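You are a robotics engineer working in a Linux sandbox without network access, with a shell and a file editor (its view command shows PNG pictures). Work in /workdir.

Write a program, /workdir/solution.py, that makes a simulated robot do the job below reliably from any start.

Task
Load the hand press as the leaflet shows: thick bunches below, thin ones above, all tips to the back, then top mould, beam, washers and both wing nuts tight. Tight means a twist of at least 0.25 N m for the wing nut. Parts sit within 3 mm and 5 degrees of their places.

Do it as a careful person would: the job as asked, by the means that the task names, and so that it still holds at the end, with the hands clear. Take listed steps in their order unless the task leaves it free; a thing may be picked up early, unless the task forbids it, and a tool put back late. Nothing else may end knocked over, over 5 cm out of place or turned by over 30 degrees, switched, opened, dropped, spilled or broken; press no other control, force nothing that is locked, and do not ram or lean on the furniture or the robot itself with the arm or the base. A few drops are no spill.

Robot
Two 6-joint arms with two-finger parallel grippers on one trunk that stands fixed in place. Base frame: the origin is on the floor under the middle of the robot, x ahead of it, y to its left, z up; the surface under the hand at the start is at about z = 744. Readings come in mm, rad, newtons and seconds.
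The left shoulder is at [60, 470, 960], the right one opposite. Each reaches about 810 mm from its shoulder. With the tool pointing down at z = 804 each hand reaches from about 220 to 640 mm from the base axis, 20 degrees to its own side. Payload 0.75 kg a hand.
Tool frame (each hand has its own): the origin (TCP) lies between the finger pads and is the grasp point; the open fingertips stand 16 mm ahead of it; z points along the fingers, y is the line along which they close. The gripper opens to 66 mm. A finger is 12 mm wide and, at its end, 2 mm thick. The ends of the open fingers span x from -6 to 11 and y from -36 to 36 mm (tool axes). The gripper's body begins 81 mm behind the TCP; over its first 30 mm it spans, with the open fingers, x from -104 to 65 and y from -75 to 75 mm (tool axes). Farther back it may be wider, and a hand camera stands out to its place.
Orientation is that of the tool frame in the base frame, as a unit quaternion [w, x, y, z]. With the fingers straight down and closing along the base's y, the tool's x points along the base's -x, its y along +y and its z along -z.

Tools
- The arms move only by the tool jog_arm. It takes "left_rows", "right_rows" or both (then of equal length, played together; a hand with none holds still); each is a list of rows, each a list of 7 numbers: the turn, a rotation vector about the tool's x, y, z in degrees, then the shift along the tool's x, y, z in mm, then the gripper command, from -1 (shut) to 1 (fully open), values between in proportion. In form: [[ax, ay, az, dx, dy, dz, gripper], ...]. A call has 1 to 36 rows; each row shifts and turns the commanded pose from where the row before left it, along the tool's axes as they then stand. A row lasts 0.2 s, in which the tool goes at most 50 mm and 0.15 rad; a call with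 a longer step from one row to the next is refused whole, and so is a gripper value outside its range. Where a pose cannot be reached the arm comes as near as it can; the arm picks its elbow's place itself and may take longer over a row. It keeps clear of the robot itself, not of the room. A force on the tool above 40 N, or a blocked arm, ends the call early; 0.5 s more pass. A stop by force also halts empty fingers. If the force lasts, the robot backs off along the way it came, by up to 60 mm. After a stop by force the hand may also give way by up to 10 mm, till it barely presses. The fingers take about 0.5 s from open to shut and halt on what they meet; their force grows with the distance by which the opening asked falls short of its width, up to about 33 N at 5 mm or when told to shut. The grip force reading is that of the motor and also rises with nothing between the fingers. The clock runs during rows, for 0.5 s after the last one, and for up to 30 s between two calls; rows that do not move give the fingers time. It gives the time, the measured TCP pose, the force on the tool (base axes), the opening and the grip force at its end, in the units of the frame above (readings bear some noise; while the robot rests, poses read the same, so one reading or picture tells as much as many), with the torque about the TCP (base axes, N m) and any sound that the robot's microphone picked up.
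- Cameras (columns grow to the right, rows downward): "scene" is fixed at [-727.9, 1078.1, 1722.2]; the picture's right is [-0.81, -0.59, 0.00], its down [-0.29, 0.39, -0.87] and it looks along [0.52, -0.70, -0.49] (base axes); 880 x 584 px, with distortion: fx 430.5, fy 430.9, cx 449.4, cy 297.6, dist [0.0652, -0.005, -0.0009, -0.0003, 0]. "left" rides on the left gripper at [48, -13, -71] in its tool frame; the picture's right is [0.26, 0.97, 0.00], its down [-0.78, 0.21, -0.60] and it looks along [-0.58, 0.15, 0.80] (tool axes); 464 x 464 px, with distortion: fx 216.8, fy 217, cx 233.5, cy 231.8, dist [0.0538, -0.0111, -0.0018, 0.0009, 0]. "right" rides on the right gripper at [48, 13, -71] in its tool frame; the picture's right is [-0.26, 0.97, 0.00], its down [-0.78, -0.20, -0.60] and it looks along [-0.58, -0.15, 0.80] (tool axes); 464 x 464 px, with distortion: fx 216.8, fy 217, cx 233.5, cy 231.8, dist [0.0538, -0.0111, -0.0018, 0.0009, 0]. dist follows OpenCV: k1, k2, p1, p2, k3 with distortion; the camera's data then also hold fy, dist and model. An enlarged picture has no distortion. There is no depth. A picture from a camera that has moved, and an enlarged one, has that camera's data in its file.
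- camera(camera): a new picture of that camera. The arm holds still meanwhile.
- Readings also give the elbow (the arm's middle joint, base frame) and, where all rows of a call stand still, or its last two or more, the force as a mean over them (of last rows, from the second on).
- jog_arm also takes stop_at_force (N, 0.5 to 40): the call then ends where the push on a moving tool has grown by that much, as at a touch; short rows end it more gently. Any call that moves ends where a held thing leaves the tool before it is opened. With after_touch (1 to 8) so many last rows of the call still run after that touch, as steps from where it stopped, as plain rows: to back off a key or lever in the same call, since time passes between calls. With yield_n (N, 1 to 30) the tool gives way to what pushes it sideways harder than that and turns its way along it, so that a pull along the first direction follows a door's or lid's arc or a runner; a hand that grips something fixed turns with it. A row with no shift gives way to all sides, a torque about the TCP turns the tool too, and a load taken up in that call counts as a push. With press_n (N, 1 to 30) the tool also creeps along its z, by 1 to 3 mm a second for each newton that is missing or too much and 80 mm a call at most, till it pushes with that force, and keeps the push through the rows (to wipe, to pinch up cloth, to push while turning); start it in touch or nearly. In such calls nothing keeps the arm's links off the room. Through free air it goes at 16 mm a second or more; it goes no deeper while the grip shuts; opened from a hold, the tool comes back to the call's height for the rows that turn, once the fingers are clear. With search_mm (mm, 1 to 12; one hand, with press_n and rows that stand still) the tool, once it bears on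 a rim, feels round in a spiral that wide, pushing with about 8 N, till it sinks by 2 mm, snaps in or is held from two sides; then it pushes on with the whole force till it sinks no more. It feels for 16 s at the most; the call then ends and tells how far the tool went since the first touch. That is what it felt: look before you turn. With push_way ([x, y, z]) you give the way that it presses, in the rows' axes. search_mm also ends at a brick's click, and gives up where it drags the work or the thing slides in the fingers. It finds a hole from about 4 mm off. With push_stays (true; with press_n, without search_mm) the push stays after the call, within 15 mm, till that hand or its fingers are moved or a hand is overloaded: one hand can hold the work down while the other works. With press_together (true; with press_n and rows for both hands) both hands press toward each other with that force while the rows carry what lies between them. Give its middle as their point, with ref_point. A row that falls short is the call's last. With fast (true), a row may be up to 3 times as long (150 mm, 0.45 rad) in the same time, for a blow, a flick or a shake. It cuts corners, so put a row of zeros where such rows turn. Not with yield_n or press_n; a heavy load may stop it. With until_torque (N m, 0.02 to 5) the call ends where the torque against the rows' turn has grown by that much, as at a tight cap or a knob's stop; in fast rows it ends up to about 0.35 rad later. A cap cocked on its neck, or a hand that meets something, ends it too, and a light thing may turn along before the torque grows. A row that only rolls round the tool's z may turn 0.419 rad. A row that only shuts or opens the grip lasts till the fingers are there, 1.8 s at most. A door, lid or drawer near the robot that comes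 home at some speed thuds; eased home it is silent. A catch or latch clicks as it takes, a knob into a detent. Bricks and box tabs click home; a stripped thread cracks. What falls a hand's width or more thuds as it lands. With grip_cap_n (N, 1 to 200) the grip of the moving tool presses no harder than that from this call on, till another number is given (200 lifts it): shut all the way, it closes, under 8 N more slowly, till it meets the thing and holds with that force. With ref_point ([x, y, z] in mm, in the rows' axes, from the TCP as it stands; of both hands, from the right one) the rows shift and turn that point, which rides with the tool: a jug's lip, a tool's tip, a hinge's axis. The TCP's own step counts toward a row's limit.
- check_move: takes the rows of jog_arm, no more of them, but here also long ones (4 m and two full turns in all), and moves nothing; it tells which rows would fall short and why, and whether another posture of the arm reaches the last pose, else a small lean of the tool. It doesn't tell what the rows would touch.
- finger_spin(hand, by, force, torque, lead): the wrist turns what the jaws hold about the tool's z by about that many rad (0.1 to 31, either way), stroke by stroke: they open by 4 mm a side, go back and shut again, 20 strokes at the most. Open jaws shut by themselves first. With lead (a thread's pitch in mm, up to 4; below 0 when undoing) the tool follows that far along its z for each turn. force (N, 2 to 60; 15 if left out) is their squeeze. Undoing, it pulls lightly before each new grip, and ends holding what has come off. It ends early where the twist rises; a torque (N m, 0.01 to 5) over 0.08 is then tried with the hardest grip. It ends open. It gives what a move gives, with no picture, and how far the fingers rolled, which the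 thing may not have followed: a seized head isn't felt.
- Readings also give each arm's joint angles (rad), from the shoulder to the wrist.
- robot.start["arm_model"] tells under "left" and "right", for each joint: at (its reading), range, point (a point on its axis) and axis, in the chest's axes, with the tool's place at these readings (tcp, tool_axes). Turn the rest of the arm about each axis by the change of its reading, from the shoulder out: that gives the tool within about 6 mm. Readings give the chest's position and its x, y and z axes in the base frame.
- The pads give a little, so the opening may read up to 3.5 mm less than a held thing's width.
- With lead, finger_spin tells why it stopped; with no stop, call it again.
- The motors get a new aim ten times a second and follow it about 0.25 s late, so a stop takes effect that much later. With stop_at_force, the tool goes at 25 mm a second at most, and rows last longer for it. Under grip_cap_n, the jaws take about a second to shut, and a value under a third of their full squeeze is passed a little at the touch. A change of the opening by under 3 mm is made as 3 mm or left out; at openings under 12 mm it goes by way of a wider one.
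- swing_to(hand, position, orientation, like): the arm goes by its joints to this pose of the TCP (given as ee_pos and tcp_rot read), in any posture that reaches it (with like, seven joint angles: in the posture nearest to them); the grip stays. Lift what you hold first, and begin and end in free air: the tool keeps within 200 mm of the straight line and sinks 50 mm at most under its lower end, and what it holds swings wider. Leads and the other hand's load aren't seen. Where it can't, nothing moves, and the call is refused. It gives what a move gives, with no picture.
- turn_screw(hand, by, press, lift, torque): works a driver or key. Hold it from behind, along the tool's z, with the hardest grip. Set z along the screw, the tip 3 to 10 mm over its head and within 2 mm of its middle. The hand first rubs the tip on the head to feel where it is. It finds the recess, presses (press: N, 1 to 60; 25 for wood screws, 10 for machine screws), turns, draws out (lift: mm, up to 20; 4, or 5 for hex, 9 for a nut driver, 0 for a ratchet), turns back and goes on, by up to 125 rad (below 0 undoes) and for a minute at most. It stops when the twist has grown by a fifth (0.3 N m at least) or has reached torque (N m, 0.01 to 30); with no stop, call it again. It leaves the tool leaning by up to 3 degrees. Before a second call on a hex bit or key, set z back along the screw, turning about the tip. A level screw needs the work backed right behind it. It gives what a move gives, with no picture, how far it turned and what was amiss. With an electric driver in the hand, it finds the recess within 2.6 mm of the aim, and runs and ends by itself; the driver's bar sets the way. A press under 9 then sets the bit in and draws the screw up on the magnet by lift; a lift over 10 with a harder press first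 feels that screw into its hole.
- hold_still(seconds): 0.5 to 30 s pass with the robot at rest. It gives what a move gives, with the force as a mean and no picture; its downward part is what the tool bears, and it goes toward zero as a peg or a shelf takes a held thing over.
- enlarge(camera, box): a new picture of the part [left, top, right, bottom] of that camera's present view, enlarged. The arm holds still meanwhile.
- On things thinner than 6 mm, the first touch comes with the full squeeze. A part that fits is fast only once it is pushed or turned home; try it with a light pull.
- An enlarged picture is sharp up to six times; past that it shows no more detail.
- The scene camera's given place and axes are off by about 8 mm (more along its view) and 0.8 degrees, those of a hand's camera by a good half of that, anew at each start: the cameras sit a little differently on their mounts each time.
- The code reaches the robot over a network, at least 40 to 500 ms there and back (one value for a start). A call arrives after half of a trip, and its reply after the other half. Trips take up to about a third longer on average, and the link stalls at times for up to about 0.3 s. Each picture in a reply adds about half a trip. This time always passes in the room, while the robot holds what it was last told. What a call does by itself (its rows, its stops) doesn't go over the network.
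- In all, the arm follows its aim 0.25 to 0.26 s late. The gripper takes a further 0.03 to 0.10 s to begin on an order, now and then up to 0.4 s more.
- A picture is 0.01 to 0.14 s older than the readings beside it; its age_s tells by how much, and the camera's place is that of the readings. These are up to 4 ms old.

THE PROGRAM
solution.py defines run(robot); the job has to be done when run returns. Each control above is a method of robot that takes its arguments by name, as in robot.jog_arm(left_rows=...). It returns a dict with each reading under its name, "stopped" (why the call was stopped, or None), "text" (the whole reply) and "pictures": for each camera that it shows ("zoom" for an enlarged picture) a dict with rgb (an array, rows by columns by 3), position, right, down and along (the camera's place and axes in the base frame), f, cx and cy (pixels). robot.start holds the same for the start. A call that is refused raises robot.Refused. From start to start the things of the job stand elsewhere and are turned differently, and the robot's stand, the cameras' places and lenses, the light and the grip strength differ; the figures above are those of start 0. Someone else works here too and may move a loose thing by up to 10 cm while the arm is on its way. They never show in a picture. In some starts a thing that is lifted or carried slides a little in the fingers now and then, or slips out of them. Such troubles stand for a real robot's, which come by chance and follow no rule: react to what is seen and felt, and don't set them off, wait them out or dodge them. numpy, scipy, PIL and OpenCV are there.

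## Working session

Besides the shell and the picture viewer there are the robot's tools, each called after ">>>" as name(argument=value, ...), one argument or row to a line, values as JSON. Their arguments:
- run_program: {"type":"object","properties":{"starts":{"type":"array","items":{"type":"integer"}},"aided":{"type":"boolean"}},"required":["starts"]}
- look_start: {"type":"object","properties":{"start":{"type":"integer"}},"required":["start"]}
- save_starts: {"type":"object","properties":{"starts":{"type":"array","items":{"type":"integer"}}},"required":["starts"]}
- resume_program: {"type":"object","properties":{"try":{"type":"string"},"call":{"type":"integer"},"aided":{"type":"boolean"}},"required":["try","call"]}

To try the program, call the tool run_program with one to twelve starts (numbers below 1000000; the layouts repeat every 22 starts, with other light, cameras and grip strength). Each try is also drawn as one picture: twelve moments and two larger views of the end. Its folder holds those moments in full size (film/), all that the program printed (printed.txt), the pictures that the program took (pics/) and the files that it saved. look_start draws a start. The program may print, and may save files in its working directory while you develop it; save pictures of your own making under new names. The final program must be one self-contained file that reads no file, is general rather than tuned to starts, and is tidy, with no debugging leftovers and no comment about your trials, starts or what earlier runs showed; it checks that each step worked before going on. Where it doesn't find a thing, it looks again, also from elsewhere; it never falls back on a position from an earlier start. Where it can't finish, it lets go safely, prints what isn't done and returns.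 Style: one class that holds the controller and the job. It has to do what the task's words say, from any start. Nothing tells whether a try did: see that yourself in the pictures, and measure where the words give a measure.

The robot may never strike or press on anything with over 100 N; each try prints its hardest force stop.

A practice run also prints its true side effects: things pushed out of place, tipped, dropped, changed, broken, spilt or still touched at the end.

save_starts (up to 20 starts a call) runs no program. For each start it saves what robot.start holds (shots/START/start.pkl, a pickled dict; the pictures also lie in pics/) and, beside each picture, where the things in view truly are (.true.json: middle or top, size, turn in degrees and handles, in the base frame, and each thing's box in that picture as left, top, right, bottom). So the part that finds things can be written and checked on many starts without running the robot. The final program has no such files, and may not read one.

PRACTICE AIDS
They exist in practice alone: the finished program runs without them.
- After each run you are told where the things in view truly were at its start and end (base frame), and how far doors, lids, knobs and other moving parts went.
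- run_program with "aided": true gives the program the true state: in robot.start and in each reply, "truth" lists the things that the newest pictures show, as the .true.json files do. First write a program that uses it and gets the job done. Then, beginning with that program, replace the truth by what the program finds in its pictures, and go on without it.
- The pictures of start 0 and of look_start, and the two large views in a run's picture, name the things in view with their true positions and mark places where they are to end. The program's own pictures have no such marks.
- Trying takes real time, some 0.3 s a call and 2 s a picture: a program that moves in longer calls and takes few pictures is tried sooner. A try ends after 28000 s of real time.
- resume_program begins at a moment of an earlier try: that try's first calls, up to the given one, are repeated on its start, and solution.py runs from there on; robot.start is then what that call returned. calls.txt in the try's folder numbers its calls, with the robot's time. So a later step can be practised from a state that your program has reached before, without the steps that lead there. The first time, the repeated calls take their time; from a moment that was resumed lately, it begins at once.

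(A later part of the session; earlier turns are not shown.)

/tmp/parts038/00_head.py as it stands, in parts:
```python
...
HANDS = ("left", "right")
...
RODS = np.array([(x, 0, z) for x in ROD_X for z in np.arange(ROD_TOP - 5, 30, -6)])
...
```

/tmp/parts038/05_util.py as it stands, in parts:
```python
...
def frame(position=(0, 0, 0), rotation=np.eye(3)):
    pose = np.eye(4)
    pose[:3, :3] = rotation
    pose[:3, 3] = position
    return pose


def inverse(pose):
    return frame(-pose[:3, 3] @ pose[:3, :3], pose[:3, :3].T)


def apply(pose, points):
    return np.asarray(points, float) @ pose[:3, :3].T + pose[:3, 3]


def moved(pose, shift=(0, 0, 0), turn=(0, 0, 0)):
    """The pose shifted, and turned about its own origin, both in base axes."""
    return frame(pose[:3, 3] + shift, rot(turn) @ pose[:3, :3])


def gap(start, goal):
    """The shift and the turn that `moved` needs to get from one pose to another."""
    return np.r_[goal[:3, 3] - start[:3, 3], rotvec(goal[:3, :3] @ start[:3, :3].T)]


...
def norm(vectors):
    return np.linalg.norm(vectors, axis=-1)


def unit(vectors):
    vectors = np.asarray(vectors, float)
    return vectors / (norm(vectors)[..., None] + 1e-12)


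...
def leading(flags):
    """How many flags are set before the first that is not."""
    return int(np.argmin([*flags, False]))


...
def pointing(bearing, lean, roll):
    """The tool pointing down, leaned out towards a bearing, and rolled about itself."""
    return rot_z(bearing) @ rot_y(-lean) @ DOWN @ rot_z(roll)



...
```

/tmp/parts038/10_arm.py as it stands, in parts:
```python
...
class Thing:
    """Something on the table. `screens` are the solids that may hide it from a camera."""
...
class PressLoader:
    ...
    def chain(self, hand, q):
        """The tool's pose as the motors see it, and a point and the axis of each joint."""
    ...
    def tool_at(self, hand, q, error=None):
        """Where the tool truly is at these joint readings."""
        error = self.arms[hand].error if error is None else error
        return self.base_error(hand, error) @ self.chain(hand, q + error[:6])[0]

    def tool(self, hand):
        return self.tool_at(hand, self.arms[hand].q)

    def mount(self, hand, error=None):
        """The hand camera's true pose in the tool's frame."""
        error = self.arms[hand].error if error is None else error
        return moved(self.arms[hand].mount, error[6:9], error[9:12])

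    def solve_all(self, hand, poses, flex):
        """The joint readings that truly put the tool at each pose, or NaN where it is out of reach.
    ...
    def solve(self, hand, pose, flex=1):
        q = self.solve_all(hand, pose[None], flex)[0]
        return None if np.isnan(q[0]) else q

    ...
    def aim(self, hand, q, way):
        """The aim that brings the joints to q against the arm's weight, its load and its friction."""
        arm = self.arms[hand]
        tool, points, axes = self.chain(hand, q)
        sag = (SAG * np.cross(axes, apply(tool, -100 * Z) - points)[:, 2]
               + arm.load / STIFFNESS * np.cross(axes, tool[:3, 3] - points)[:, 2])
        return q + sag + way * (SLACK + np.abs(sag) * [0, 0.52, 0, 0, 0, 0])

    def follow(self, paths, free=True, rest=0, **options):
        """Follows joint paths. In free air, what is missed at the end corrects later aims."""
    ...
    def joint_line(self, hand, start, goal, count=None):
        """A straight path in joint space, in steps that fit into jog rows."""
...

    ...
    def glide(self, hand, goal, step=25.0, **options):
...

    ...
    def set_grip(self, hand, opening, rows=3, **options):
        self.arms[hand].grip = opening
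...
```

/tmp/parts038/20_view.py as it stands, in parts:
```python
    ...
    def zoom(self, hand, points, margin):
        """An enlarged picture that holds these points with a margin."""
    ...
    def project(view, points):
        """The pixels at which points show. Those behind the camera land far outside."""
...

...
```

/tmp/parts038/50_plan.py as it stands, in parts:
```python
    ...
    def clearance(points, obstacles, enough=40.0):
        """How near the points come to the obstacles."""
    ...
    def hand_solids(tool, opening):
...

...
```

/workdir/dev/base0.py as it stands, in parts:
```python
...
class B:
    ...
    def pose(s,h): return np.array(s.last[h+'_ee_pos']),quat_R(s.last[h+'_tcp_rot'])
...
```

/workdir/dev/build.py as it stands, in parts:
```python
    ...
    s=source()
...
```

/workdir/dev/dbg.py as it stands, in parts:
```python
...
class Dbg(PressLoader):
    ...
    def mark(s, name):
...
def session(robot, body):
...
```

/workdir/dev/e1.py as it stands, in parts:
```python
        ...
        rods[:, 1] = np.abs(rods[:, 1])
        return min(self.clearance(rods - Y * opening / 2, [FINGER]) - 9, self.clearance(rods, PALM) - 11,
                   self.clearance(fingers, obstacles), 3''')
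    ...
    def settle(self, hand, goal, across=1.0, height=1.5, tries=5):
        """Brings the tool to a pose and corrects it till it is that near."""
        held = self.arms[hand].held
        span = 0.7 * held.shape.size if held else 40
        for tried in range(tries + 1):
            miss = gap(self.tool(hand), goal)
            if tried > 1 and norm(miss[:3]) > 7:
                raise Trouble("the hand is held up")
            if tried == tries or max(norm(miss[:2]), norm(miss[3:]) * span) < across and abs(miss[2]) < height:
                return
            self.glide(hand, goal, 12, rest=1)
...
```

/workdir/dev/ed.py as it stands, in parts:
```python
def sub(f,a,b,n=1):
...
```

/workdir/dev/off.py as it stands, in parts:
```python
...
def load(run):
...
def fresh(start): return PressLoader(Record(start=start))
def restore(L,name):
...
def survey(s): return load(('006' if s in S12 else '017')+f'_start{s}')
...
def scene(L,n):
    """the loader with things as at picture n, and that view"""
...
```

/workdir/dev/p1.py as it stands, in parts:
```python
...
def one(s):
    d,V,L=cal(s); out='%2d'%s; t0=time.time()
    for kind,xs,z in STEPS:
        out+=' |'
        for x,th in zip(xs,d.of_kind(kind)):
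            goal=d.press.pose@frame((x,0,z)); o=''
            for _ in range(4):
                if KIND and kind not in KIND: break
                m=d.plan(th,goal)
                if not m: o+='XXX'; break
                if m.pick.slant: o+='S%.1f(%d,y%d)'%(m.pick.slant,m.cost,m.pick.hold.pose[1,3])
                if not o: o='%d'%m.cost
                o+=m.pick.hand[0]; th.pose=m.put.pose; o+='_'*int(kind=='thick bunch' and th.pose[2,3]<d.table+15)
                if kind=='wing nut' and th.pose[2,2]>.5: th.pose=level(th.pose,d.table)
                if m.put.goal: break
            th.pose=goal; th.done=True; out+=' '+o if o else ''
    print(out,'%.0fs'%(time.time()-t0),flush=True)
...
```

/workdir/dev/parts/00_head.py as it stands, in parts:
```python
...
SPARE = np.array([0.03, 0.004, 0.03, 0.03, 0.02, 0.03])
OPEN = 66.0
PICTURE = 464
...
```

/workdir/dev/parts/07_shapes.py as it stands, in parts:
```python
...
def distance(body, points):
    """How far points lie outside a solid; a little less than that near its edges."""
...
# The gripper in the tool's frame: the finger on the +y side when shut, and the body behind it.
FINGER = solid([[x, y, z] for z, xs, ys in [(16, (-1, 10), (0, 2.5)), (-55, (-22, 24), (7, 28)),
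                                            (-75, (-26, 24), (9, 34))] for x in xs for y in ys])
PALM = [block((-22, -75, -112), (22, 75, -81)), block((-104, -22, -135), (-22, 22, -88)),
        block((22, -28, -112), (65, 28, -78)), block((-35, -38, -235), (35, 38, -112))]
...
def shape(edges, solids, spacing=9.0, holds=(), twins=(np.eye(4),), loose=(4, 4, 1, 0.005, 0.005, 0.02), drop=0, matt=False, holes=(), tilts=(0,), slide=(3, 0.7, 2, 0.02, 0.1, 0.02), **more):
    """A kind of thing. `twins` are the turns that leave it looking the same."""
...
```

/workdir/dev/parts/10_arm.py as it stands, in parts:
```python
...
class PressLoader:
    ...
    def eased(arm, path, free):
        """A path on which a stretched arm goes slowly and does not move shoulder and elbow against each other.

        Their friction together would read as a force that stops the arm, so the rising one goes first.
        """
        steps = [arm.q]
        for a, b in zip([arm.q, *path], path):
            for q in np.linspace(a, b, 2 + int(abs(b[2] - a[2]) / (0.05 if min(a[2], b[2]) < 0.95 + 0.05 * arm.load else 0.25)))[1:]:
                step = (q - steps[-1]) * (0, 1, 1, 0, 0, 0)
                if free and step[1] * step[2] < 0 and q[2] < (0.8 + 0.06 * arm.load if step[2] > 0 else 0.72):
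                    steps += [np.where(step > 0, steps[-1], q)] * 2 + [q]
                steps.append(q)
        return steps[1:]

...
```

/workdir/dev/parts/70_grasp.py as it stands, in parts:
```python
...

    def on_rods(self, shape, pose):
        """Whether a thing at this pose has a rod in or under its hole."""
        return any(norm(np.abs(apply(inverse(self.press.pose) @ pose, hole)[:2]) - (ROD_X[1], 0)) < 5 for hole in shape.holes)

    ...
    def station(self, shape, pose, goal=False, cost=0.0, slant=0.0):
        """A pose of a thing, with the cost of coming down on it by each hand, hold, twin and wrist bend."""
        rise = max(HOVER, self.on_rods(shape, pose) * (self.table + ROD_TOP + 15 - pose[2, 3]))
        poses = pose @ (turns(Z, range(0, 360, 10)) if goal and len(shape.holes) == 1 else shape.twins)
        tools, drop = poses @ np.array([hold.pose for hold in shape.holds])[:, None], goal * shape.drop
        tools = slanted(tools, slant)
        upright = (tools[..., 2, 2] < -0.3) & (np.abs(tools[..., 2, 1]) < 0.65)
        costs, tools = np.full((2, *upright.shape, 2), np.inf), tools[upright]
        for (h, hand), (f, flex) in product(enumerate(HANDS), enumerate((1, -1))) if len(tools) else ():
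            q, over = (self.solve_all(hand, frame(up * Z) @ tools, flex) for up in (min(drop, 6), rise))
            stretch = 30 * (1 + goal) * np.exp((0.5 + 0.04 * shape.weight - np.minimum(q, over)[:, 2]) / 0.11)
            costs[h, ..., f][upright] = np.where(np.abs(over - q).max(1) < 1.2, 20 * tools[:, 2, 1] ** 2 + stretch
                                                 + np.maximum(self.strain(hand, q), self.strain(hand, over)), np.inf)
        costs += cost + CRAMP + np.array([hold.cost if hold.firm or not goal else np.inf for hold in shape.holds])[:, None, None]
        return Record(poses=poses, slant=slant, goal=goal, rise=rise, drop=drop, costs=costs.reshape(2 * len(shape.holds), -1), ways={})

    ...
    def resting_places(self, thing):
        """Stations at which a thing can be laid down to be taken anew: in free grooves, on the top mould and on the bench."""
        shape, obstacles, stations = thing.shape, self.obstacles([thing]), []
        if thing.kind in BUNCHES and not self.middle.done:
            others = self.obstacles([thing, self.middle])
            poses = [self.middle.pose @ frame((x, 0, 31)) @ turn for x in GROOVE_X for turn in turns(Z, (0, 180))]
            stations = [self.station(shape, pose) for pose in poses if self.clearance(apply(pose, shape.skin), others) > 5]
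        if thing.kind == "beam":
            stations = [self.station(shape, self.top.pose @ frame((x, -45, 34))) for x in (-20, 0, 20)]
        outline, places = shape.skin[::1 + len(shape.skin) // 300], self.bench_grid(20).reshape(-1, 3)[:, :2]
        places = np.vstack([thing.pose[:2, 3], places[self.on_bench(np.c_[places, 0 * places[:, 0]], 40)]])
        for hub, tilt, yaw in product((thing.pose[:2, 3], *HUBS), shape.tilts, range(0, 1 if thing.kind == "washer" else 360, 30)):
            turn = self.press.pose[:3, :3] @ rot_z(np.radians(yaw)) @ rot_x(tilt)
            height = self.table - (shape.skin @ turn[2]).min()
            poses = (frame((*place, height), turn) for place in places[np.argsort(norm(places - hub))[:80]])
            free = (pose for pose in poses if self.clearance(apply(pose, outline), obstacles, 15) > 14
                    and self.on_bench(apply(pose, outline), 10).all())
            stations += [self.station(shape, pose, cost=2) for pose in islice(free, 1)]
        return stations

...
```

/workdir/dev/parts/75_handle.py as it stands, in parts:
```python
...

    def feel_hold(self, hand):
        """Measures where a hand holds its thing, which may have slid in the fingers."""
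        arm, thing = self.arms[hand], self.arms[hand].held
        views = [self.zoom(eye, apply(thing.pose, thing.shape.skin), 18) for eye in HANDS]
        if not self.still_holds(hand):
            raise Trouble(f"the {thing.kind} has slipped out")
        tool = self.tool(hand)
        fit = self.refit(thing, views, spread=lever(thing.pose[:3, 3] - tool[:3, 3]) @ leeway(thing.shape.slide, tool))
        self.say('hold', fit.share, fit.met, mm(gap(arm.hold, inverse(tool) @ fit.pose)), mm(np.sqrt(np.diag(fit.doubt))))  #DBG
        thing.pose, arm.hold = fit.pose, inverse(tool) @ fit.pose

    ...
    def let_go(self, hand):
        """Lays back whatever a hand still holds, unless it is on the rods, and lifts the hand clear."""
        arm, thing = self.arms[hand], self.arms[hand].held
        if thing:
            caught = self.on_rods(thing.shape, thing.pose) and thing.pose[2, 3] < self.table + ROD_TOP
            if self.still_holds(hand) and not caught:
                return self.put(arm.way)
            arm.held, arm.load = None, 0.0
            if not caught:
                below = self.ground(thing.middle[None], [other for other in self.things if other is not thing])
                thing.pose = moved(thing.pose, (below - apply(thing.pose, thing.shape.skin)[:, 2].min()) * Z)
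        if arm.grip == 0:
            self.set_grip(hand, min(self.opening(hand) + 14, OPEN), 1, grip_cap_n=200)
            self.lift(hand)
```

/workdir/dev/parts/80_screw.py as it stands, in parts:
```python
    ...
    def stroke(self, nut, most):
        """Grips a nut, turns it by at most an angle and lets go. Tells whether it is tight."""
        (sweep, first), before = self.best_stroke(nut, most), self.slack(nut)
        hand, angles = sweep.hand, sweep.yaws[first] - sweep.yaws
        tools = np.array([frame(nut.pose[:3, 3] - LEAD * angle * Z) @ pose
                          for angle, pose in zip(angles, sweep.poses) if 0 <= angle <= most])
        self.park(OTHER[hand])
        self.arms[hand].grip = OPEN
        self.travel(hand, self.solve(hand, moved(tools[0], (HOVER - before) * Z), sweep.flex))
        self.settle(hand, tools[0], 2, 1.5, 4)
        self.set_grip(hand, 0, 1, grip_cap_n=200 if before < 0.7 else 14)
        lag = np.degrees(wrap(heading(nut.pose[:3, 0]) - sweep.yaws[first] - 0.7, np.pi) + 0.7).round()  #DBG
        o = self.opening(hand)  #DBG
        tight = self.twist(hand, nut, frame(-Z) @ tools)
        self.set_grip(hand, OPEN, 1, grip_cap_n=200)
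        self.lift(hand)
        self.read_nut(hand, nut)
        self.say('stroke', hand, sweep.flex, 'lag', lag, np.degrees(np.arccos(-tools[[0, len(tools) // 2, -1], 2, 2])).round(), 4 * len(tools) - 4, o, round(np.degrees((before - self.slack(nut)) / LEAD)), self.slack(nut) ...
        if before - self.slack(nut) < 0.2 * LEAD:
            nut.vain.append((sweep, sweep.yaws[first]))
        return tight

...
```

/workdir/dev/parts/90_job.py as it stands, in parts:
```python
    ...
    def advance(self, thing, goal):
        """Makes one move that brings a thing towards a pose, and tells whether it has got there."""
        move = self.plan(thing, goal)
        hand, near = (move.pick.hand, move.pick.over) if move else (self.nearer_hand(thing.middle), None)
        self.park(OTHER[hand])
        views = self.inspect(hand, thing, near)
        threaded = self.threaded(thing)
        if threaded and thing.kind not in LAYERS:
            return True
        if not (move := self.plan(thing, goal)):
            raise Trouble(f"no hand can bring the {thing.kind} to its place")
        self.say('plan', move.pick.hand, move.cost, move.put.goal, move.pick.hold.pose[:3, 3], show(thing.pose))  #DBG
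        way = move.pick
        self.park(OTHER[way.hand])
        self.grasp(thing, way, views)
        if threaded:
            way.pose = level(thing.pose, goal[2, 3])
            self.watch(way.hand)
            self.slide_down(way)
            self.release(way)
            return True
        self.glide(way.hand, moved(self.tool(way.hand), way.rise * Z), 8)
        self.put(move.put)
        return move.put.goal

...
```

```bash
cd /workdir/dev; ./lr 038_start12 1240 1262 | cut -c1-130; ./w1 038_start12 1243 1256;  ./lr 038_start2 864 872 | cut -c1-130; ./w1 038_start2 868 873
```

```text
[1247] STOPPED stopped in row 7 (right hand):  at 40 N
[1247] tw 8.96 -0.23 46.1 0.86 [1 3 -0] [-17.0, -5.9, 0.5]
[1248] tw 8.93 0.31 44.2 0.79 [1 -1 -1] [-16.2, -17.6, 4.5]
[1251] nut 0.9 81 [0 0.2 -0.3 -3.7 1.1 235.6] 126.84
[1251] stroke right 1 lag 93.0 [58 42 58] 88 45.9 74 8.66 False
[1259] STOPPED stopped in row 6 (right hand):  at 40 N
[1259] tw 8.66 -0.17 14.4 0.83 [1 2 -3] [-15.1, -5.2, 1.4]
[1260] STOPPED stopped in row 5 (right hand):  at 40 N
[1260] tw 8.63 -0.15 13.3 0.92 [2 2 1] [-16.1, -7.7, -0.6]
[1261] STOPPED stopped in row 7 (right hand):  at 40 N
[1261] tw 8.58 0.12 12.5 0.97 [4 2 2] [2.5, 2.5, 0.0]
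1243 r [123 1 145] z [-.8 0 -.5] q [0.41 1.06 .73 1.09 .95 -1.45] cmd [0 2 12] F [-6 -4 4] 65.4 wing n:9.3 beam:11.6 
1244 r [123 -1 140] z [-.8 0 -.5] q [0.41 1.06 .75 1.11 .95 -1.47] cmd [3 0 20] F [13 5 0] 65.4 wing n:9.4 beam:13.6 
1245 r [123 1 146] z [-.8 0 -.5] q [0.41 1.05 .75 1.1 .95 -1.45] cmd [4 2 37] F [3 1 -8] 65.4 wing n:9.6 beam:12.9 
1246 r [123 1 147] z [-.8 0 -.5] q [0.41 1.05 .75 1.1 .95 -1.45] cmd [4 2 36] F [18 10 -2] 45.9 wing n:0.7 washer:12.1 
1247 r [124 2 146] z [-.8 .1 -.6] q [0.45 .97 .86 .96 .81 -1.28] cmd [5 -9 2] F [-17 -6 0] 46.1 wing n:0.6 washer:11.0 STOP
1248 r [132 9 144] z [0 .8 -.5] q [0.79 1.03 .79 -1.01 .91 1.47] cmd [1 4 16] F [-16 -18 4] 44.2 washer:10.7 beam:10.8 
1249 r [131 8 142] z [0 .8 -.5] q [0.8 1.03 .79 -1 .9 1.47] cmd [3 3 18] F [-15 -16 3] 65.9 beam:9.4 washer:19.1 
1250 r [127 8 173] z [0 .8 -.5] q [0.8 1 .75 -.94 .94 1.38] cmd [3 -2 42] F [9 10 -6] 65.9 wing n:19.2 
1252 r [132 3 201] z [-.2 .5 -.8] q [0.66 .97 .52 -.19 1.09 .28] cmd [2 4 35] F [28 22 2] 65.9 
1253 r [124 -11 184] z [-.5 .2 -.8] q [0.54 .98 .56 .37 1.09 -.44] cmd [3 3 28] F [10 7 -1] 65.9 wing n:11.3 
1254 r [126 1 193] z [-.9 0 -.5] q [0.4 .99 .71 1.05 1 -1.37] cmd [2 3 10] F [3 1 5] 65.9 wing n:23.6 
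1255 r [127 0 173] z [-.8 0 -.5] q [0.4 1.01 .75 1.08 .98 -1.42] cmd [2 4 11] F [1 0 5] 65.9 wing n:13.1 
1256 r [124 2 148] z [-.8 0 -.5] q [0.41 1.05 .75 1.1 .95 -1.46] cmd [2 4 14] F [-5 -2 3] 65.9 wing n:8.1 beam:14.9 
[865] nut 0.96 88 [-0.1 0.2 -0.2 2.1 1.9 -167] 125.71
[865] stroke left 1 lag -8.0 [20 14 20] 168 18.1 177 7.39 False
[872] TROUBLE the hand is held up
868 l [-130 -49 263] z [-.2 .1 -1] q [0.56 .7 .75 -.29 1.69 1.23] cmd [1 1 13] F [7 -5 4] 65.8 
869 l [-131 0 174] z [-.3 .2 -.9] q [0.55 .92 .65 -.38 1.54 1.64] cmd [3 3 8] F [6 -3 4] 65.8 
870 l [-133 0 140] z [-.3 .2 -.9] q [0.55 .95 .71 -.38 1.47 1.66] cmd [4 1 13] F [8 -5 4] 65.8 beam:8.0 washer:16.8 
871 l [-132 2 150] z [-.3 .2 -.9] q [0.55 .95 .69 -.38 1.49 1.66] cmd [5 0 25] F [-4 4 -5] 65.8 beam:15.6 washer:16.4 
872 l [-134 -2 136] z [-.3 .1 -.9] q [0.55 .95 .73 -.38 1.46 1.66] cmd [5 0 20] F [20 -13 1] 65.8 beam:6.0 washer:14.5 
873 l [-139 0 199] z [-.2 .1 -1] q [0.51 .9 .6 -.28 1.6 .99] cmd [2 -3 19] F [-5 1 -7] 65.8 
```

```bash
cd /workdir/dev; cat > w2.py <<'E'
from off import *
L=load(sys.argv[1]); lo,hi=map(int,sys.argv[2:4]); h=sys.argv[4]; d=fresh(L['start'] if 'arm_model' in L['start'] else survey(0)['start'])
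for e in L['log']:
    if lo<=e['n']<=hi and e['name']=='jog_arm':
        q=e['q'][h]; c=d.solve_all(h,e['cmd'][h][None],q[4])[0]
        print(e['n'],(q[1:3]*1000).round(),'cmd',(c[1:3]*1000).round(),'lead-sag',((c-d.aim(h,q,0))*1000).round()[:5],'band',((d.aim(h,q,1)-d.aim(h,q,0))*1000).round()[1:3],np.round(e['r'][h+'_wrist_force']))
E
./py w2.py 038_start2 868 873 left; ./py w2.py 038_start12 1241 1247 right; for r in 035_start{19,5,7} 038_start{2,12,6,10,11}; do echo -n "$r "; grep -a " at grasp" /workdir/runs/$r/log.txt | sed 's/.*grasp \[//; s/\]//' | awk '{s+=$3*$3; t+=$1*$1+$2*$2; n++} END{print n, sqrt(t/n), sqrt(s/n)}'; done
```

```text
868 [703. 747.] cmd [691. 728.] lead-sag [ -0.  10. -10.  -3.   8.] band [14.  7.] [ 7. -5.  4.]
869 [925. 650.] cmd [922. 629.] lead-sag [ -7.  22. -11.   2.  10.] band [15.  7.] [ 6. -3.  4.]
870 [950. 714.] cmd [931. 710.] lead-sag [-4.  5.  5. -1. -0.] band [15.  7.] [ 8. -5.  4.]
871 [948. 687.] cmd [902. 694.] lead-sag [ -4. -20.  17.  -0. -12.] band [15.  7.] [-4.  4. -5.]
872 [950. 729.] cmd [927. 709.] lead-sag [ -3.   1. -11.   0.   6.] band [15.  7.] [ 20. -13.   1.]
873 [899. 597.] cmd [870. 590.] lead-sag [ 3. -5.  3.  3. -6.] band [15.  7.] [-5.  1. -7.]
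1241 [996. 549.] cmd [971. 532.] lead-sag [-0.  2. -6.  2.  3.] band [16.  7.] [-11.  -6.  -3.]
1242 [1017.  723.] cmd [1007.  721.] lead-sag [ 0. 18.  9.  8. -4.] band [16.  7.] [-1. -0.  4.]
1243 [1062.  734.] cmd [1041.  747.] lead-sag [ 1.  6. 23. 10. -6.] band [16.  7.] [-6. -4.  4.]
1244 [1062.  755.] cmd [1037.  746.] lead-sag [-2.  2.  2. -9.  1.] band [16.  7.] [13.  5.  0.]
1245 [1055.  746.] cmd [1009.  733.] lead-sag [ -1. -18.  -3.   4.   3.] band [16.  7.] [ 3.  1. -8.]
1246 [1052.  747.] cmd [1010.  731.] lead-sag [ -2. -15.  -6.   0.   4.] band [16.  7.] [18. 10. -2.]
1247 [972. 856.] cmd [1027.  762.] lead-sag [  352.    82.   -83. -1973.   115.] band [16.  7.] [-17.  -6.   0.]
035_start19 25 0.903232 1.04378
035_start5 31 0.890967 0.696225
035_start7 29 0.862644 0.782851
038_start2 34 0.834367 0.878686
038_start12 36 0.841927 1.07136
038_start6 30 0.884916 0.657232
038_start10 30 0.759487 0.725144
038_start11 27 0.692981 0.692852
```

```bash
cd /workdir/dev; ./lr 038_start6 250 263 | cut -c1-130; ./w1 038_start6 260 264;  ./lr 038_start3 905 950 | cut -c1-120 | grep -v STOPPED; ./w1 038_start3 909 916
```

```text
[250] hover 1.0 57 [-0.39 0.35 -0.13] [-13.33 19.14]
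[254] at grasp [-0.64 -0.54 -0.43 0 0 -0]
[255] shut 20.1 5.5
[261] hold 0.74 73 [0.2 -0.7 -0.4 7.4 6.9 -4.5] [0.4 0.3 0.6 18.9 6 2.5]
[263] TROUBLE the hand is held up
262 r [87 -16 67] z [-.5 .3 -.8] q [0.78 1 .93 .3 .68 .37] cmd [8 -2 7] F [-3 -1 7] 20.1 thick :-1.5 press:4.6 
263 r [87 -16 65] z [-.5 .3 -.8] q [0.78 1 .94 .3 .66 .36] cmd [9 -3 9] F [-6 -2 7] 20.1 thick :-3.0 press:4.8 
264 r [489 94 105] z [0.5 .4 -.7] q [0.4 .92 1.03 2.22 -1.02 -.07] cmd [1 8 12] F [-16 -7 3] 20.1 
[907] hold 0.95 153 [1.1 -0.2 -1.1 -1.2 4.3 -7.4] [0.5 0.6 0.4 1 1.5 1.4]
[909] over [0.3 -0.1 1.9 2.5 -2.9 2.7]
[910] lower 127.0 [0.4 -1.4 130.1 -1 -5 -2.4] [1.2, -2.4, 2.9]
[911] lower 124.0 [1.2 -2.8 130.3 -7 -14.3 -6.1] [3.4, -3.9, 4.4]
[914] TROUBLE the hand is held up
[920] at put 0 [0.9 0.2 1.1 0.4 -8.1 -3.4] [-56.63 0.43]
[925] inspect top mould 1.0 168 [2.96 -0.37 0.01] 0.97 0.0
[925] plan left 23.77 True [0 0.29 38.24] [350.5 6.8 746.8 -102.9 1.1 -0.2]
[929] hover 0.98 61 [-0.61 -0.47 -0.16] [-55.76 -0.44]
[931] at grasp [-0.12 -0.15 -0.56 0 0 -0]
[932] shut 25.7 22.8
[937] hold 0.92 161 [6 0.1 0.8 -2.8 -13.5 -6.2] [0.4 0.3 0.4 1.1 1.8 1.3]
[942] over [0.5 -0.2 2.7 -2.4 -1 -2.7]
[943] lower 127.0 [1.8 -0.1 130.8 -3.1 -7.5 3.7] [-3.1, 3.9, 3.2]
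[944] lower 124.0 [2.9 -1.7 130.7 -6.8 -16.2 -2.2] [4.5, -6.8, 3.0]
[946] TROUBLE the hand is held up
[950] TROUBLE stopped in row 8 (left hand):  at 40 N
909 l [0 2 171] z [0 .8 -.6] q [0.9 .87 .97 -1 .69 1.28] cmd [4 -4 25] F [-13 19 -2] 25.7 top mo:-9.0 
910 l [1 2 168] z [0 .8 -.6] q [0.9 .88 .97 -1.01 .68 1.29] cmd [3 -2 16] F [1 -2 3] 25.7 top mo:-8.8 
911 l [2 3 168] z [0 .8 -.5] q [0.9 .88 .97 -1.03 .67 1.31] cmd [3 0 12] F [3 -4 4] 25.7 top mo:-9.0 
912 l [0 2 171] z [0 .8 -.6] q [0.9 .87 .96 -.98 .7 1.26] cmd [4 -3 61] F [6 -7 -16] 25.7 top mo:-8.8 
913 l [1 1 171] z [0 .8 -.6] q [0.9 .87 .96 -.97 .7 1.24] cmd [3 -3 30] F [-3 3 -7] 25.7 top mo:-8.9 
914 l [0 2 170] z [0 .8 -.6] q [0.9 .87 .96 -.99 .7 1.26] cmd [3 -3 30] F [13 -17 -7] 25.7 top mo:-8.9 
915 l [3 -1 171] z [0 .8 -.6] q [0.91 .87 .96 -.99 .7 1.28] cmd [-217 5 -83] F [-6 9 -1] 25.7 top mo:-8.8 STOP
916 l [12 -46 142] z [0 .8 -.6] q [0.98 .82 1.12 -1.03 .75 1.37] cmd [-171 4 -56] F [-10 14 -2] 25.7 top mo:-10.0 STOP
```

```bash
cd /workdir/dev; cat > e2.py <<'E'
from ed import *
sub('10','norm(miss[:3]) > 7:','norm(miss[:3]) > 13:')
sub('10','''(0.05 if min(a[2], b[2]) < 0.95 + 0.05 * arm.load else 0.25)''','''(0.25 if free and min(a[2], b[2]) > 0.95 + 0.07 * arm.load else 0.05)''')
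sub('10','0.8 + 0.06 * arm.load','0.8 + 0.09 * arm.load')
sub('80','self.set_grip(hand, 0, 1, grip_cap_n=200 if before < 0.7 else 14)','self.set_grip(hand, 13 if before < 0.7 else 16, 1, grip_cap_n=200 if before < 0.7 else 14)')
sub('75','if arm.grip == 0:','if arm.grip < 20:')
sub('70','''    def on_rods(''','''    def overload(self, hand, tools, weight, place):
        """By how much (N mm) the shoulder falls short of raising a weight at a place, from each pose of the tool."""
        shoulder = self.arms[hand].shoulder[:2]
        return (ARM_WEIGHT * norm((tools @ (0, 0, -150, 1))[..., :2] - shoulder) + weight * norm(place[:2] - shoulder)
                - SHOULDER_TORQUE)

    def on_rods(''')
sub('00','OPEN = 66.0','ARM_WEIGHT = 15.0\nSHOULDER_TORQUE = 10900.0\nOPEN = 66.0')
sub('70','''            costs[h, ..., f][upright] =''','''            stretch += (0.04 + 0.2 * goal) * np.maximum(self.overload(hand, tools, shape.weight, pose[:3, 3]), 0)
            costs[h, ..., f][upright] =''')
E
python3 e2.py; sed -i "s/o+=m.pick.hand\[0\];/o+=m.pick.hand[0]+('mould' in kind)*('(%d,%d)'%tuple(d.overload(w.hand,w.pose@w.hold.pose,4.7,w.pose[:3,3])\/10 for w in (m.pick,m.put)));/" p1.py; K="middle mould,top mould" ./py p1.py | sed 's/| | |/|/g'; cat > r1.py <<'E'
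from off import *
for run,ns,h in [('038_start6',(262,263,298,299),'right'),('038_start10',(283,284,959,960),None),('038_start16',(499,500),None),('038_start12',(675,676),None)]:
    L=load(run); E={e['n']:e for e in L['log']}
    for n in ns:
        d,v=scene(L,[v.n for v in L['views'] if v.n<=n][-1]); e=E[n]; hh=max(HANDS,key=lambda h:norm(gap(E[n-1]['cmd'][h],e['cmd'][h])))
        T=d.tool_at(hh,e['q'][hh]); R=apply(inverse(T)@d.press.pose,RODS); R[:,1]=np.abs(R[:,1]); o=e['r'][hh+'_opening']; D=distance(FINGER,R-Y*o/2); i=D.argmin()
        print(run,n,hh,apply(inverse(d.press.pose),T[:3,3]).round(),e['q'][hh],D[i].round(1),(R[i]-Y*o/2).round(),round(d.clearance(R,PALM)),gap(d.chain(hh,e['q'][hh])[0],e['cmd'][hh])[:3].round(),e['r'][hh+'_wrist_force'])
E
./py r1.py
```

```text
 0 | | 34l(-213,-2) | | 54l(17,-4)l(-146,-1) | 1s
 1 | | 125l(-245,23) | | 101l(-14,-67)l(-2,-1)l(-193,0) | 2s
 2 | | 37l(-242,1) | | 102l(38,-3)l(-22,-4) | 1s
 4 | | 34l(-194,-9) | | 19l(-338,0) | 1s
 3 | | 210l(-257,58) | | 226l(37,1)l(-235,52) | 1s
 6 | | 16l(-130,-37) | | 17l(-334,-57) | 0s
 5 | | 22l(-235,-5) | | 133l(66,-346)l(-128,-118)l(-262,-6) | 1s
 7 | | 16l(-109,-16) | | 77l(-30,-34)l(-13,-31) | 0s
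 8 | | XXX | | XXX | 1s
 9 | | 34l(-198,-10) | | 16l(-304,-49) | 1s
10 | | 15l(-308,-6) | | 100l(71,-17) | 0s
11 | | 34l(-167,-9) | | 23l(-426,-4) | 1s
13 | | 15l(-294,-42) | | 76l(-36,-24)l(-24,-47) | 0s
12 | | XXX | | 266l(64,73) | 1s
15 | | 15l(-286,-33) | | 16l(-388,-71) | 0s
14 | | 15l(-458,-82) | | 36l(-17,-6)l(-98,-45) | 0s
17 | | 68l(-297,-4) | | 57l(26,2) | 1s
16 | | 134r(-201,26) | | 81l(-86,-97)l(-314,-2) | 1s
18 | | XXX | | XXX | 1s
19 | | 131l(-157,25) | | 79l(-7,-51)l(-170,-4) | 1s
038_start6 262 right [ 87. -16.  67.] [0.78 1.   0.93 0.3  0.68 0.37] 9.4 [-23.  23. -26.] 15 [ 8. -2.  7.] [-2.6, -0.6, 6.7]
038_start6 263 right [ 87. -16.  65.] [0.78 1.   0.94 0.3  0.66 0.36] 9.3 [-22.  25. -23.] 14 [ 9. -3.  9.] [-6.4, -2.1, 7.1]
038_start6 298 right [ 87. -16.  57.] [0.78 1.01 0.95 0.31 0.64 0.33] 8.8 [-22.  24. -25.] 14 [11. -2. 12.] [-17.4, -12.5, 12.0]
038_start6 299 right [ 87. -15.  56.] [0.78 1.02 0.95 0.31 0.64 0.34] 8.6 [-22.  24. -25.] 13 [10. -2. 13.] [-19.9, -13.2, 10.7]
038_start10 283 right [  82. -211.   45.] [ 1.26  1.06  0.85 -0.59  1.24 -1.54] 180.3 [171.  15. 132.] 40 [2. 4. 9.] [-3.0, -6.3, 3.6]
038_start10 284 right [  74. -210.   55.] [ 1.26  1.06  0.82 -0.59  1.24 -1.53] 176.5 [166.  20. 139.] 40 [-0.  5. 19.] [-2.4, -10.3, -2.3]
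038_start10 959 left [132.  -1. 152.] [ 0.95  1.    0.73 -0.87  1.02  1.3 ] 9.5 [20. -8. 17.] 40 [ 2. -2. 15.] [-10.0, 14.7, 0.5]
038_start10 960 left [134.   1. 161.] [ 0.95  1.    0.71 -0.86  1.03  1.29] 18.5 [28. -5. 21.] 40 [1. 1. 7.] [2.0, -4.5, 3.1]
038_start16 499 left [-86. -67.  55.] [ 0.91  0.83  1.28 -0.54  0.96 -1.14] 57.4 [ 61. -21.  56.] 40 [ 3. -6.  0.] [-15.5, 17.0, 16.8]
038_start16 500 left [-86. -67.  55.] [ 0.91  0.83  1.29 -0.55  0.95 -1.14] 57.6 [ 61. -19.  56.] 40 [ 1. -1. -3.] [-4.8, 1.1, 22.6]
038_start12 675 left [-69. -48. 122.] [ 0.3   1.13  0.59  0.9   1.36 -1.6 ] 14.9 [ 38.  29. -50.] 28 [ 5. -1. 16.] [-14.4, 3.9, 2.2]
038_start12 676 left [-68. -42. 134.] [ 0.3   1.13  0.55  0.91  1.36 -1.59] 25.7 [ 48.  23. -42.] 36 [ 3. -1. 30.] [5.3, -1.4, -6.1]
```

```bash
cd /workdir/dev; cat > t18.py <<'E'
def body(d):
    d.things=[Thing('press',frame((900,0,700)))]; d.press=d.things[0]
    d.set_grip('right',20)
    d.follow({'left':d.joint_line('left',d.arms['left'].q,d.solve('left',frame((380,130,960),pointing(-1.4,1.2,0))))},rest=2)
    for yaw in (0,np.pi/2):
        d.follow({'right':d.joint_line('right',d.arms['right'].q,d.solve('right',frame((420,-90,850),pointing(0,0,yaw))))},rest=2)
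        d.zoom('left',apply(d.tool('right'),[[0,0,20],[0,0,-130]]),25)
    d.mark('0')
def run(robot): session(robot,body)
E
python3 build.py t18.py
```

```text
(no output)
```

>>> run_program(
  starts=[6],
  aided=true,
)

```text
start 6: the program ran to its end; ended at 17 s after 6 calls; force stops 0; side effects: none; picture: runs/039_start6/film.png
truly, at the start (base frame, mm): middle mould middle [312.0, 60.0, 746.0], turned 121.0 degrees; top mould middle [523.0, 543.0, 750.0], turned -98.0 degrees; press beam middle [355.0, 480.0, 743.0], turned 100.0 degrees; thick bunch middle [529.0, -135.0, 751.0], turned 9.0 degrees; thick bunch middle [630.0, -121.0, 743.0], turned -82.0 degrees; thick bunch middle [540.0, -207.0, 751.0], turned -171.0 degrees; thick bunch middle [546.0, -242.0, 751.0], turned 9.0 degrees; thick bunch middle [578.0, -404.0, 743.0], turned -147.0 degrees; thick bunch middle [557.0, -313.0, 751.0], turned -171.0 degrees; thin bunch middle [362.0, -160.0, 749.0], turned -175.0 degrees; thin bunch middle [365.0, -196.0, 749.0], turned 5.0 degrees; thin bunch middle [368.0, -231.0, 749.0], turned 5.0 degrees; thin bunch middle [416.0, -405.0, 741.0], turned 174.0 degrees; thin bunch middle [374.0, -303.0, 749.0], turned 5.0 degrees; thin bunch middle [377.0, -339.0, 749.0], turned 5.0 degrees; press washer middle [251.0, 347.0, 750.0], turned -93.0 degrees
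truly, at the end (base frame, mm): middle mould middle [312.0, 60.0, 746.0], turned 121.0 degrees; top mould middle [523.0, 543.0, 750.0], turned -98.0 degrees; press beam middle [355.0, 480.0, 743.0], turned 100.0 degrees; thick bunch middle [529.0, -135.0, 751.0], turned 9.0 degrees; thick bunch middle [630.0, -121.0, 743.0], turned -82.0 degrees; thick bunch middle [540.0, -207.0, 751.0], turned -171.0 degrees; thick bunch middle [546.0, -242.0, 751.0], turned 9.0 degrees; thick bunch middle [578.0, -404.0, 743.0], turned -147.0 degrees; thick bunch middle [557.0, -313.0, 751.0], turned -171.0 degrees; thin bunch middle [362.0, -160.0, 749.0], turned -175.0 degrees; thin bunch middle [365.0, -196.0, 749.0], turned 5.0 degrees; thin bunch middle [368.0, -231.0, 749.0], turned 5.0 degrees; thin bunch middle [416.0, -405.0, 741.0], turned 174.0 degrees; thin bunch middle [374.0, -303.0, 749.0], turned 5.0 degrees; thin bunch middle [377.0, -339.0, 749.0], turned 5.0 degrees; press washer middle [251.0, 347.0, 750.0], turned -93.0 degrees
```

```bash
cd /workdir/dev; cat > r2.py <<'E'
from off import *
d=restore(load('038_start6'),'0'); L=load('039_start6'); ims=[]
for v in L['views']:
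    e=[e for e in L['log'] if e['n']==v.n][0]; v.pose=d.tool_at('left',v.q)@d.mount('left'); T=d.tool_at('right',e['q']['right'])
    s=700/v.rgb.shape[0]; im=cv2.resize(((v.rgb[...,::-1]/255.)**.6*255).astype(np.uint8),None,fx=s,fy=s,interpolation=cv2.INTER_CUBIC)
    for b in d.hand_solids(T,e['r']['right_opening']): cv2.polylines(im,[cv2.convexHull(np.int32(d.project(v,b.corners)*s))],True,(0,255,0),1)
    ims.append(im)
cv2.imwrite('/tmp/m.png',np.hstack(ims))
E
./py r2.py
```

```text
Traceback (most recent call last):
  File "/workdir/dev/r2.py", line 6, in <module>
    for b in d.hand_solids(T,e['r']['right_opening']): cv2.polylines(im,[cv2.convexHull(np.int32(d.project(v,b.corners)*s))],True,(0,255,0),1)
                             ~~~~~~^^^^^^^^^^^^^^^^^
KeyError: 'right_opening'
```

View /tmp/m.png

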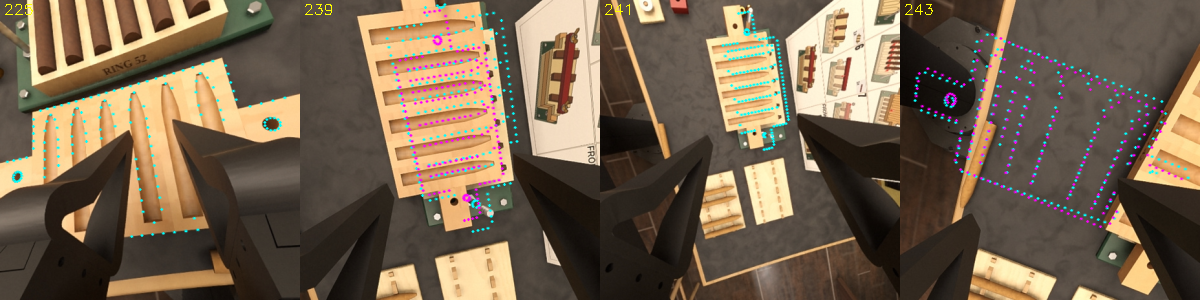

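```bash
cd /workdir/dev; sed -i "s/e\['r'\]\['right_opening'\]/20/" r2.py; ./py r2.py
```

```text
(no output)
```

View /tmp/m.png

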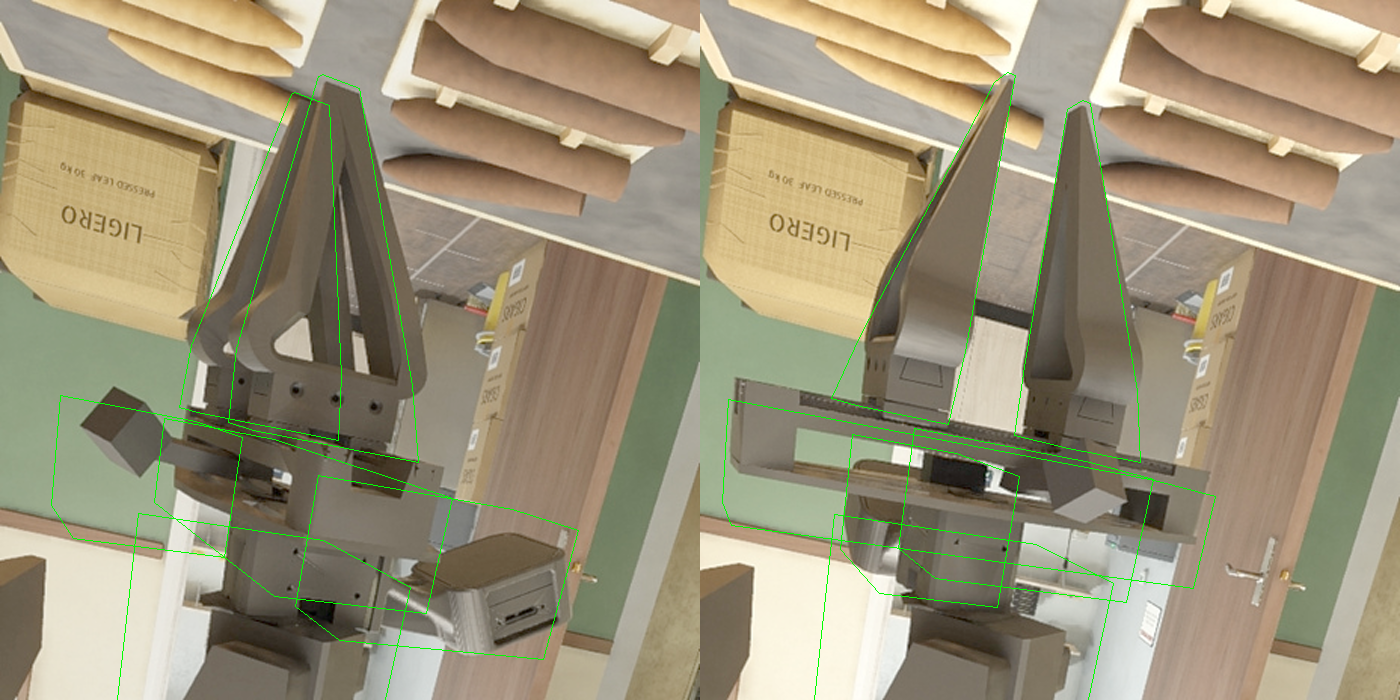

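```bash
cd /workdir/dev; cat > e2.py <<'E'
from ed import *
sub('07','(-55, (-22, 24), (7, 28)),','(-52, (-25, 25), (7, 28)),')
sub('07','(-75, (-26, 24), (9, 34))','(-75, (-25, 24), (9, 31))')
sub('07','(22, 75, -81))','(22, 75, -78))')
sub('50','[FINGER]) - 9,','[FINGER]) - 10,')
sub('70','(0.04 + 0.2 * goal) * np','0.03 * np')
sub('70','frame((x, -45, 34))','frame((x, -55, 34))')
sub('75','''    def feel_hold(''','''    def heave(self, way):
        """Lifts a thing that has just been grasped. What is too heavy at that reach is first drawn nearer."""
        hand, thing, tool = way.hand, self.arms[way.hand].held, self.tool(way.hand)
        excess = self.overload(hand, tool, thing.shape.weight, thing.middle) / (ARM_WEIGHT + thing.shape.weight)
        inward, obstacles = unit((self.arms[hand].shoulder - thing.middle) * (1, 1, 0)), self.obstacles([thing])
        draw = 4 * inward * leading(self.clearance(apply(thing.pose, thing.shape.skin) + length * inward, obstacles) > 5
                                    for length in np.arange(4, excess + 4, 4))
        if draw.any():
            self.glide(hand, moved(tool, draw + 3 * Z), 4, free=False)
        self.glide(hand, moved(tool, draw + way.rise * Z), 8)

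    def feel_hold(''')
sub('90','''        self.glide(way.hand, moved(self.tool(way.hand), way.rise * Z), 8)
''','''        self.heave(way)
''')
E
python3 e2.py; ./lr 038_start16 58 160 | cut -c1-130;  ./lr 038_start16 489 500 | cut -c1-130; cat ov.py | head -20
```

```text
[58] inspect thick bunch 0.79 97 [-0.91 -1.33 -0.02] 0.59 46.52
[58] plan left 23.48 True [0 -8.79 10.1] [357.5 -7.4 765.1 -87.2 1 20]
[61] hover 0.81 56 [-0.98 0.28 0.19] [27.75 1.36]
[64] at grasp [0.73 -0.26 0.19 0 -0.01 -0]
[65] shut 20.0 5.8
[67] STOPPED stopped in row 8 (left hand): the held thing left the tool
[67] TROUBLE stopped in row 8 (left hand): the held thing left the tool
[73] inspect thick bunch 0.5 52 [11.4 8.72 -9.63] 0.6 46.88
[79] inspect thick bunch 0.43 51 [11.99 8.42 -8.57] 0.59 47.21
[115] inspect thick bunch 0.57 49 [11.24 9.06 -9.98] 0.6 47.26
[152] inspect thick bunch 0.52 51 [11.19 8.88 -9.65] 0.61 45.89
[152] TROUBLE the thick bunch is nowhere to be seen
[157] inspect thick bunch 0.48 52 [11.46 9 -10.16] 0.62 46.44
[493] inspect thick bunch 0.65 55 [11.59 8.79 -9.69] 0.65 42.01
[493] plan left 113.18 True [0 -58.79 10.1] [516.9 87.1 770.3 -86.8 -5.6 -3.5]
[496] hover 0.67 29 [0 -1.09 0.11] [27.74 10.09]
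[500] TROUBLE the hand is held up
"""ov.py run kind size cols n...: overlay of the pose known at the NEXT picture-less moment (refit offline from the logged pose)"""
from off import *
L=load(sys.argv[1]); d=restore(L,list(L['marks'])[0]) if L['marks'] else None; sz=int(sys.argv[3]); ims=[]
for a in sys.argv[5:]:
    lo,hi=map(int,(a.split('-')*2)[:2])
    for v in L['views']:
        if lo<=v.n<=hi:
            d.prepare(v); T=[Thing(k,p) for k,p in v.things if any(w in k for w in sys.argv[2].split(','))]
            F=[(Thing(k,p),p) for n,k,p in L.get('fits',[]) if v.n in n][-1:]
            im=overlay(d,v,[(t,t.pose) for t in T],sz/len(v.rgb))
            for th,pose in F:
                for u in d.shown_edges(v,th,pose)[1]: cv2.circle(im,tuple(np.round(((u+.5)*sz/len(v.rgb)-.5)*8).astype(int)),6,(255,0,255),-1,cv2.LINE_AA,3)
            cv2.putText(im,str(v.n),(3,14),0,.5,(0,255,255),1); ims.append(im)
mosaic(ims,int(sys.argv[4]))
```

```bash
cd /workdir/dev; ./py ov.py 038_start16 xx 330 4 69-79 492-496
```

```text
(no output)
```

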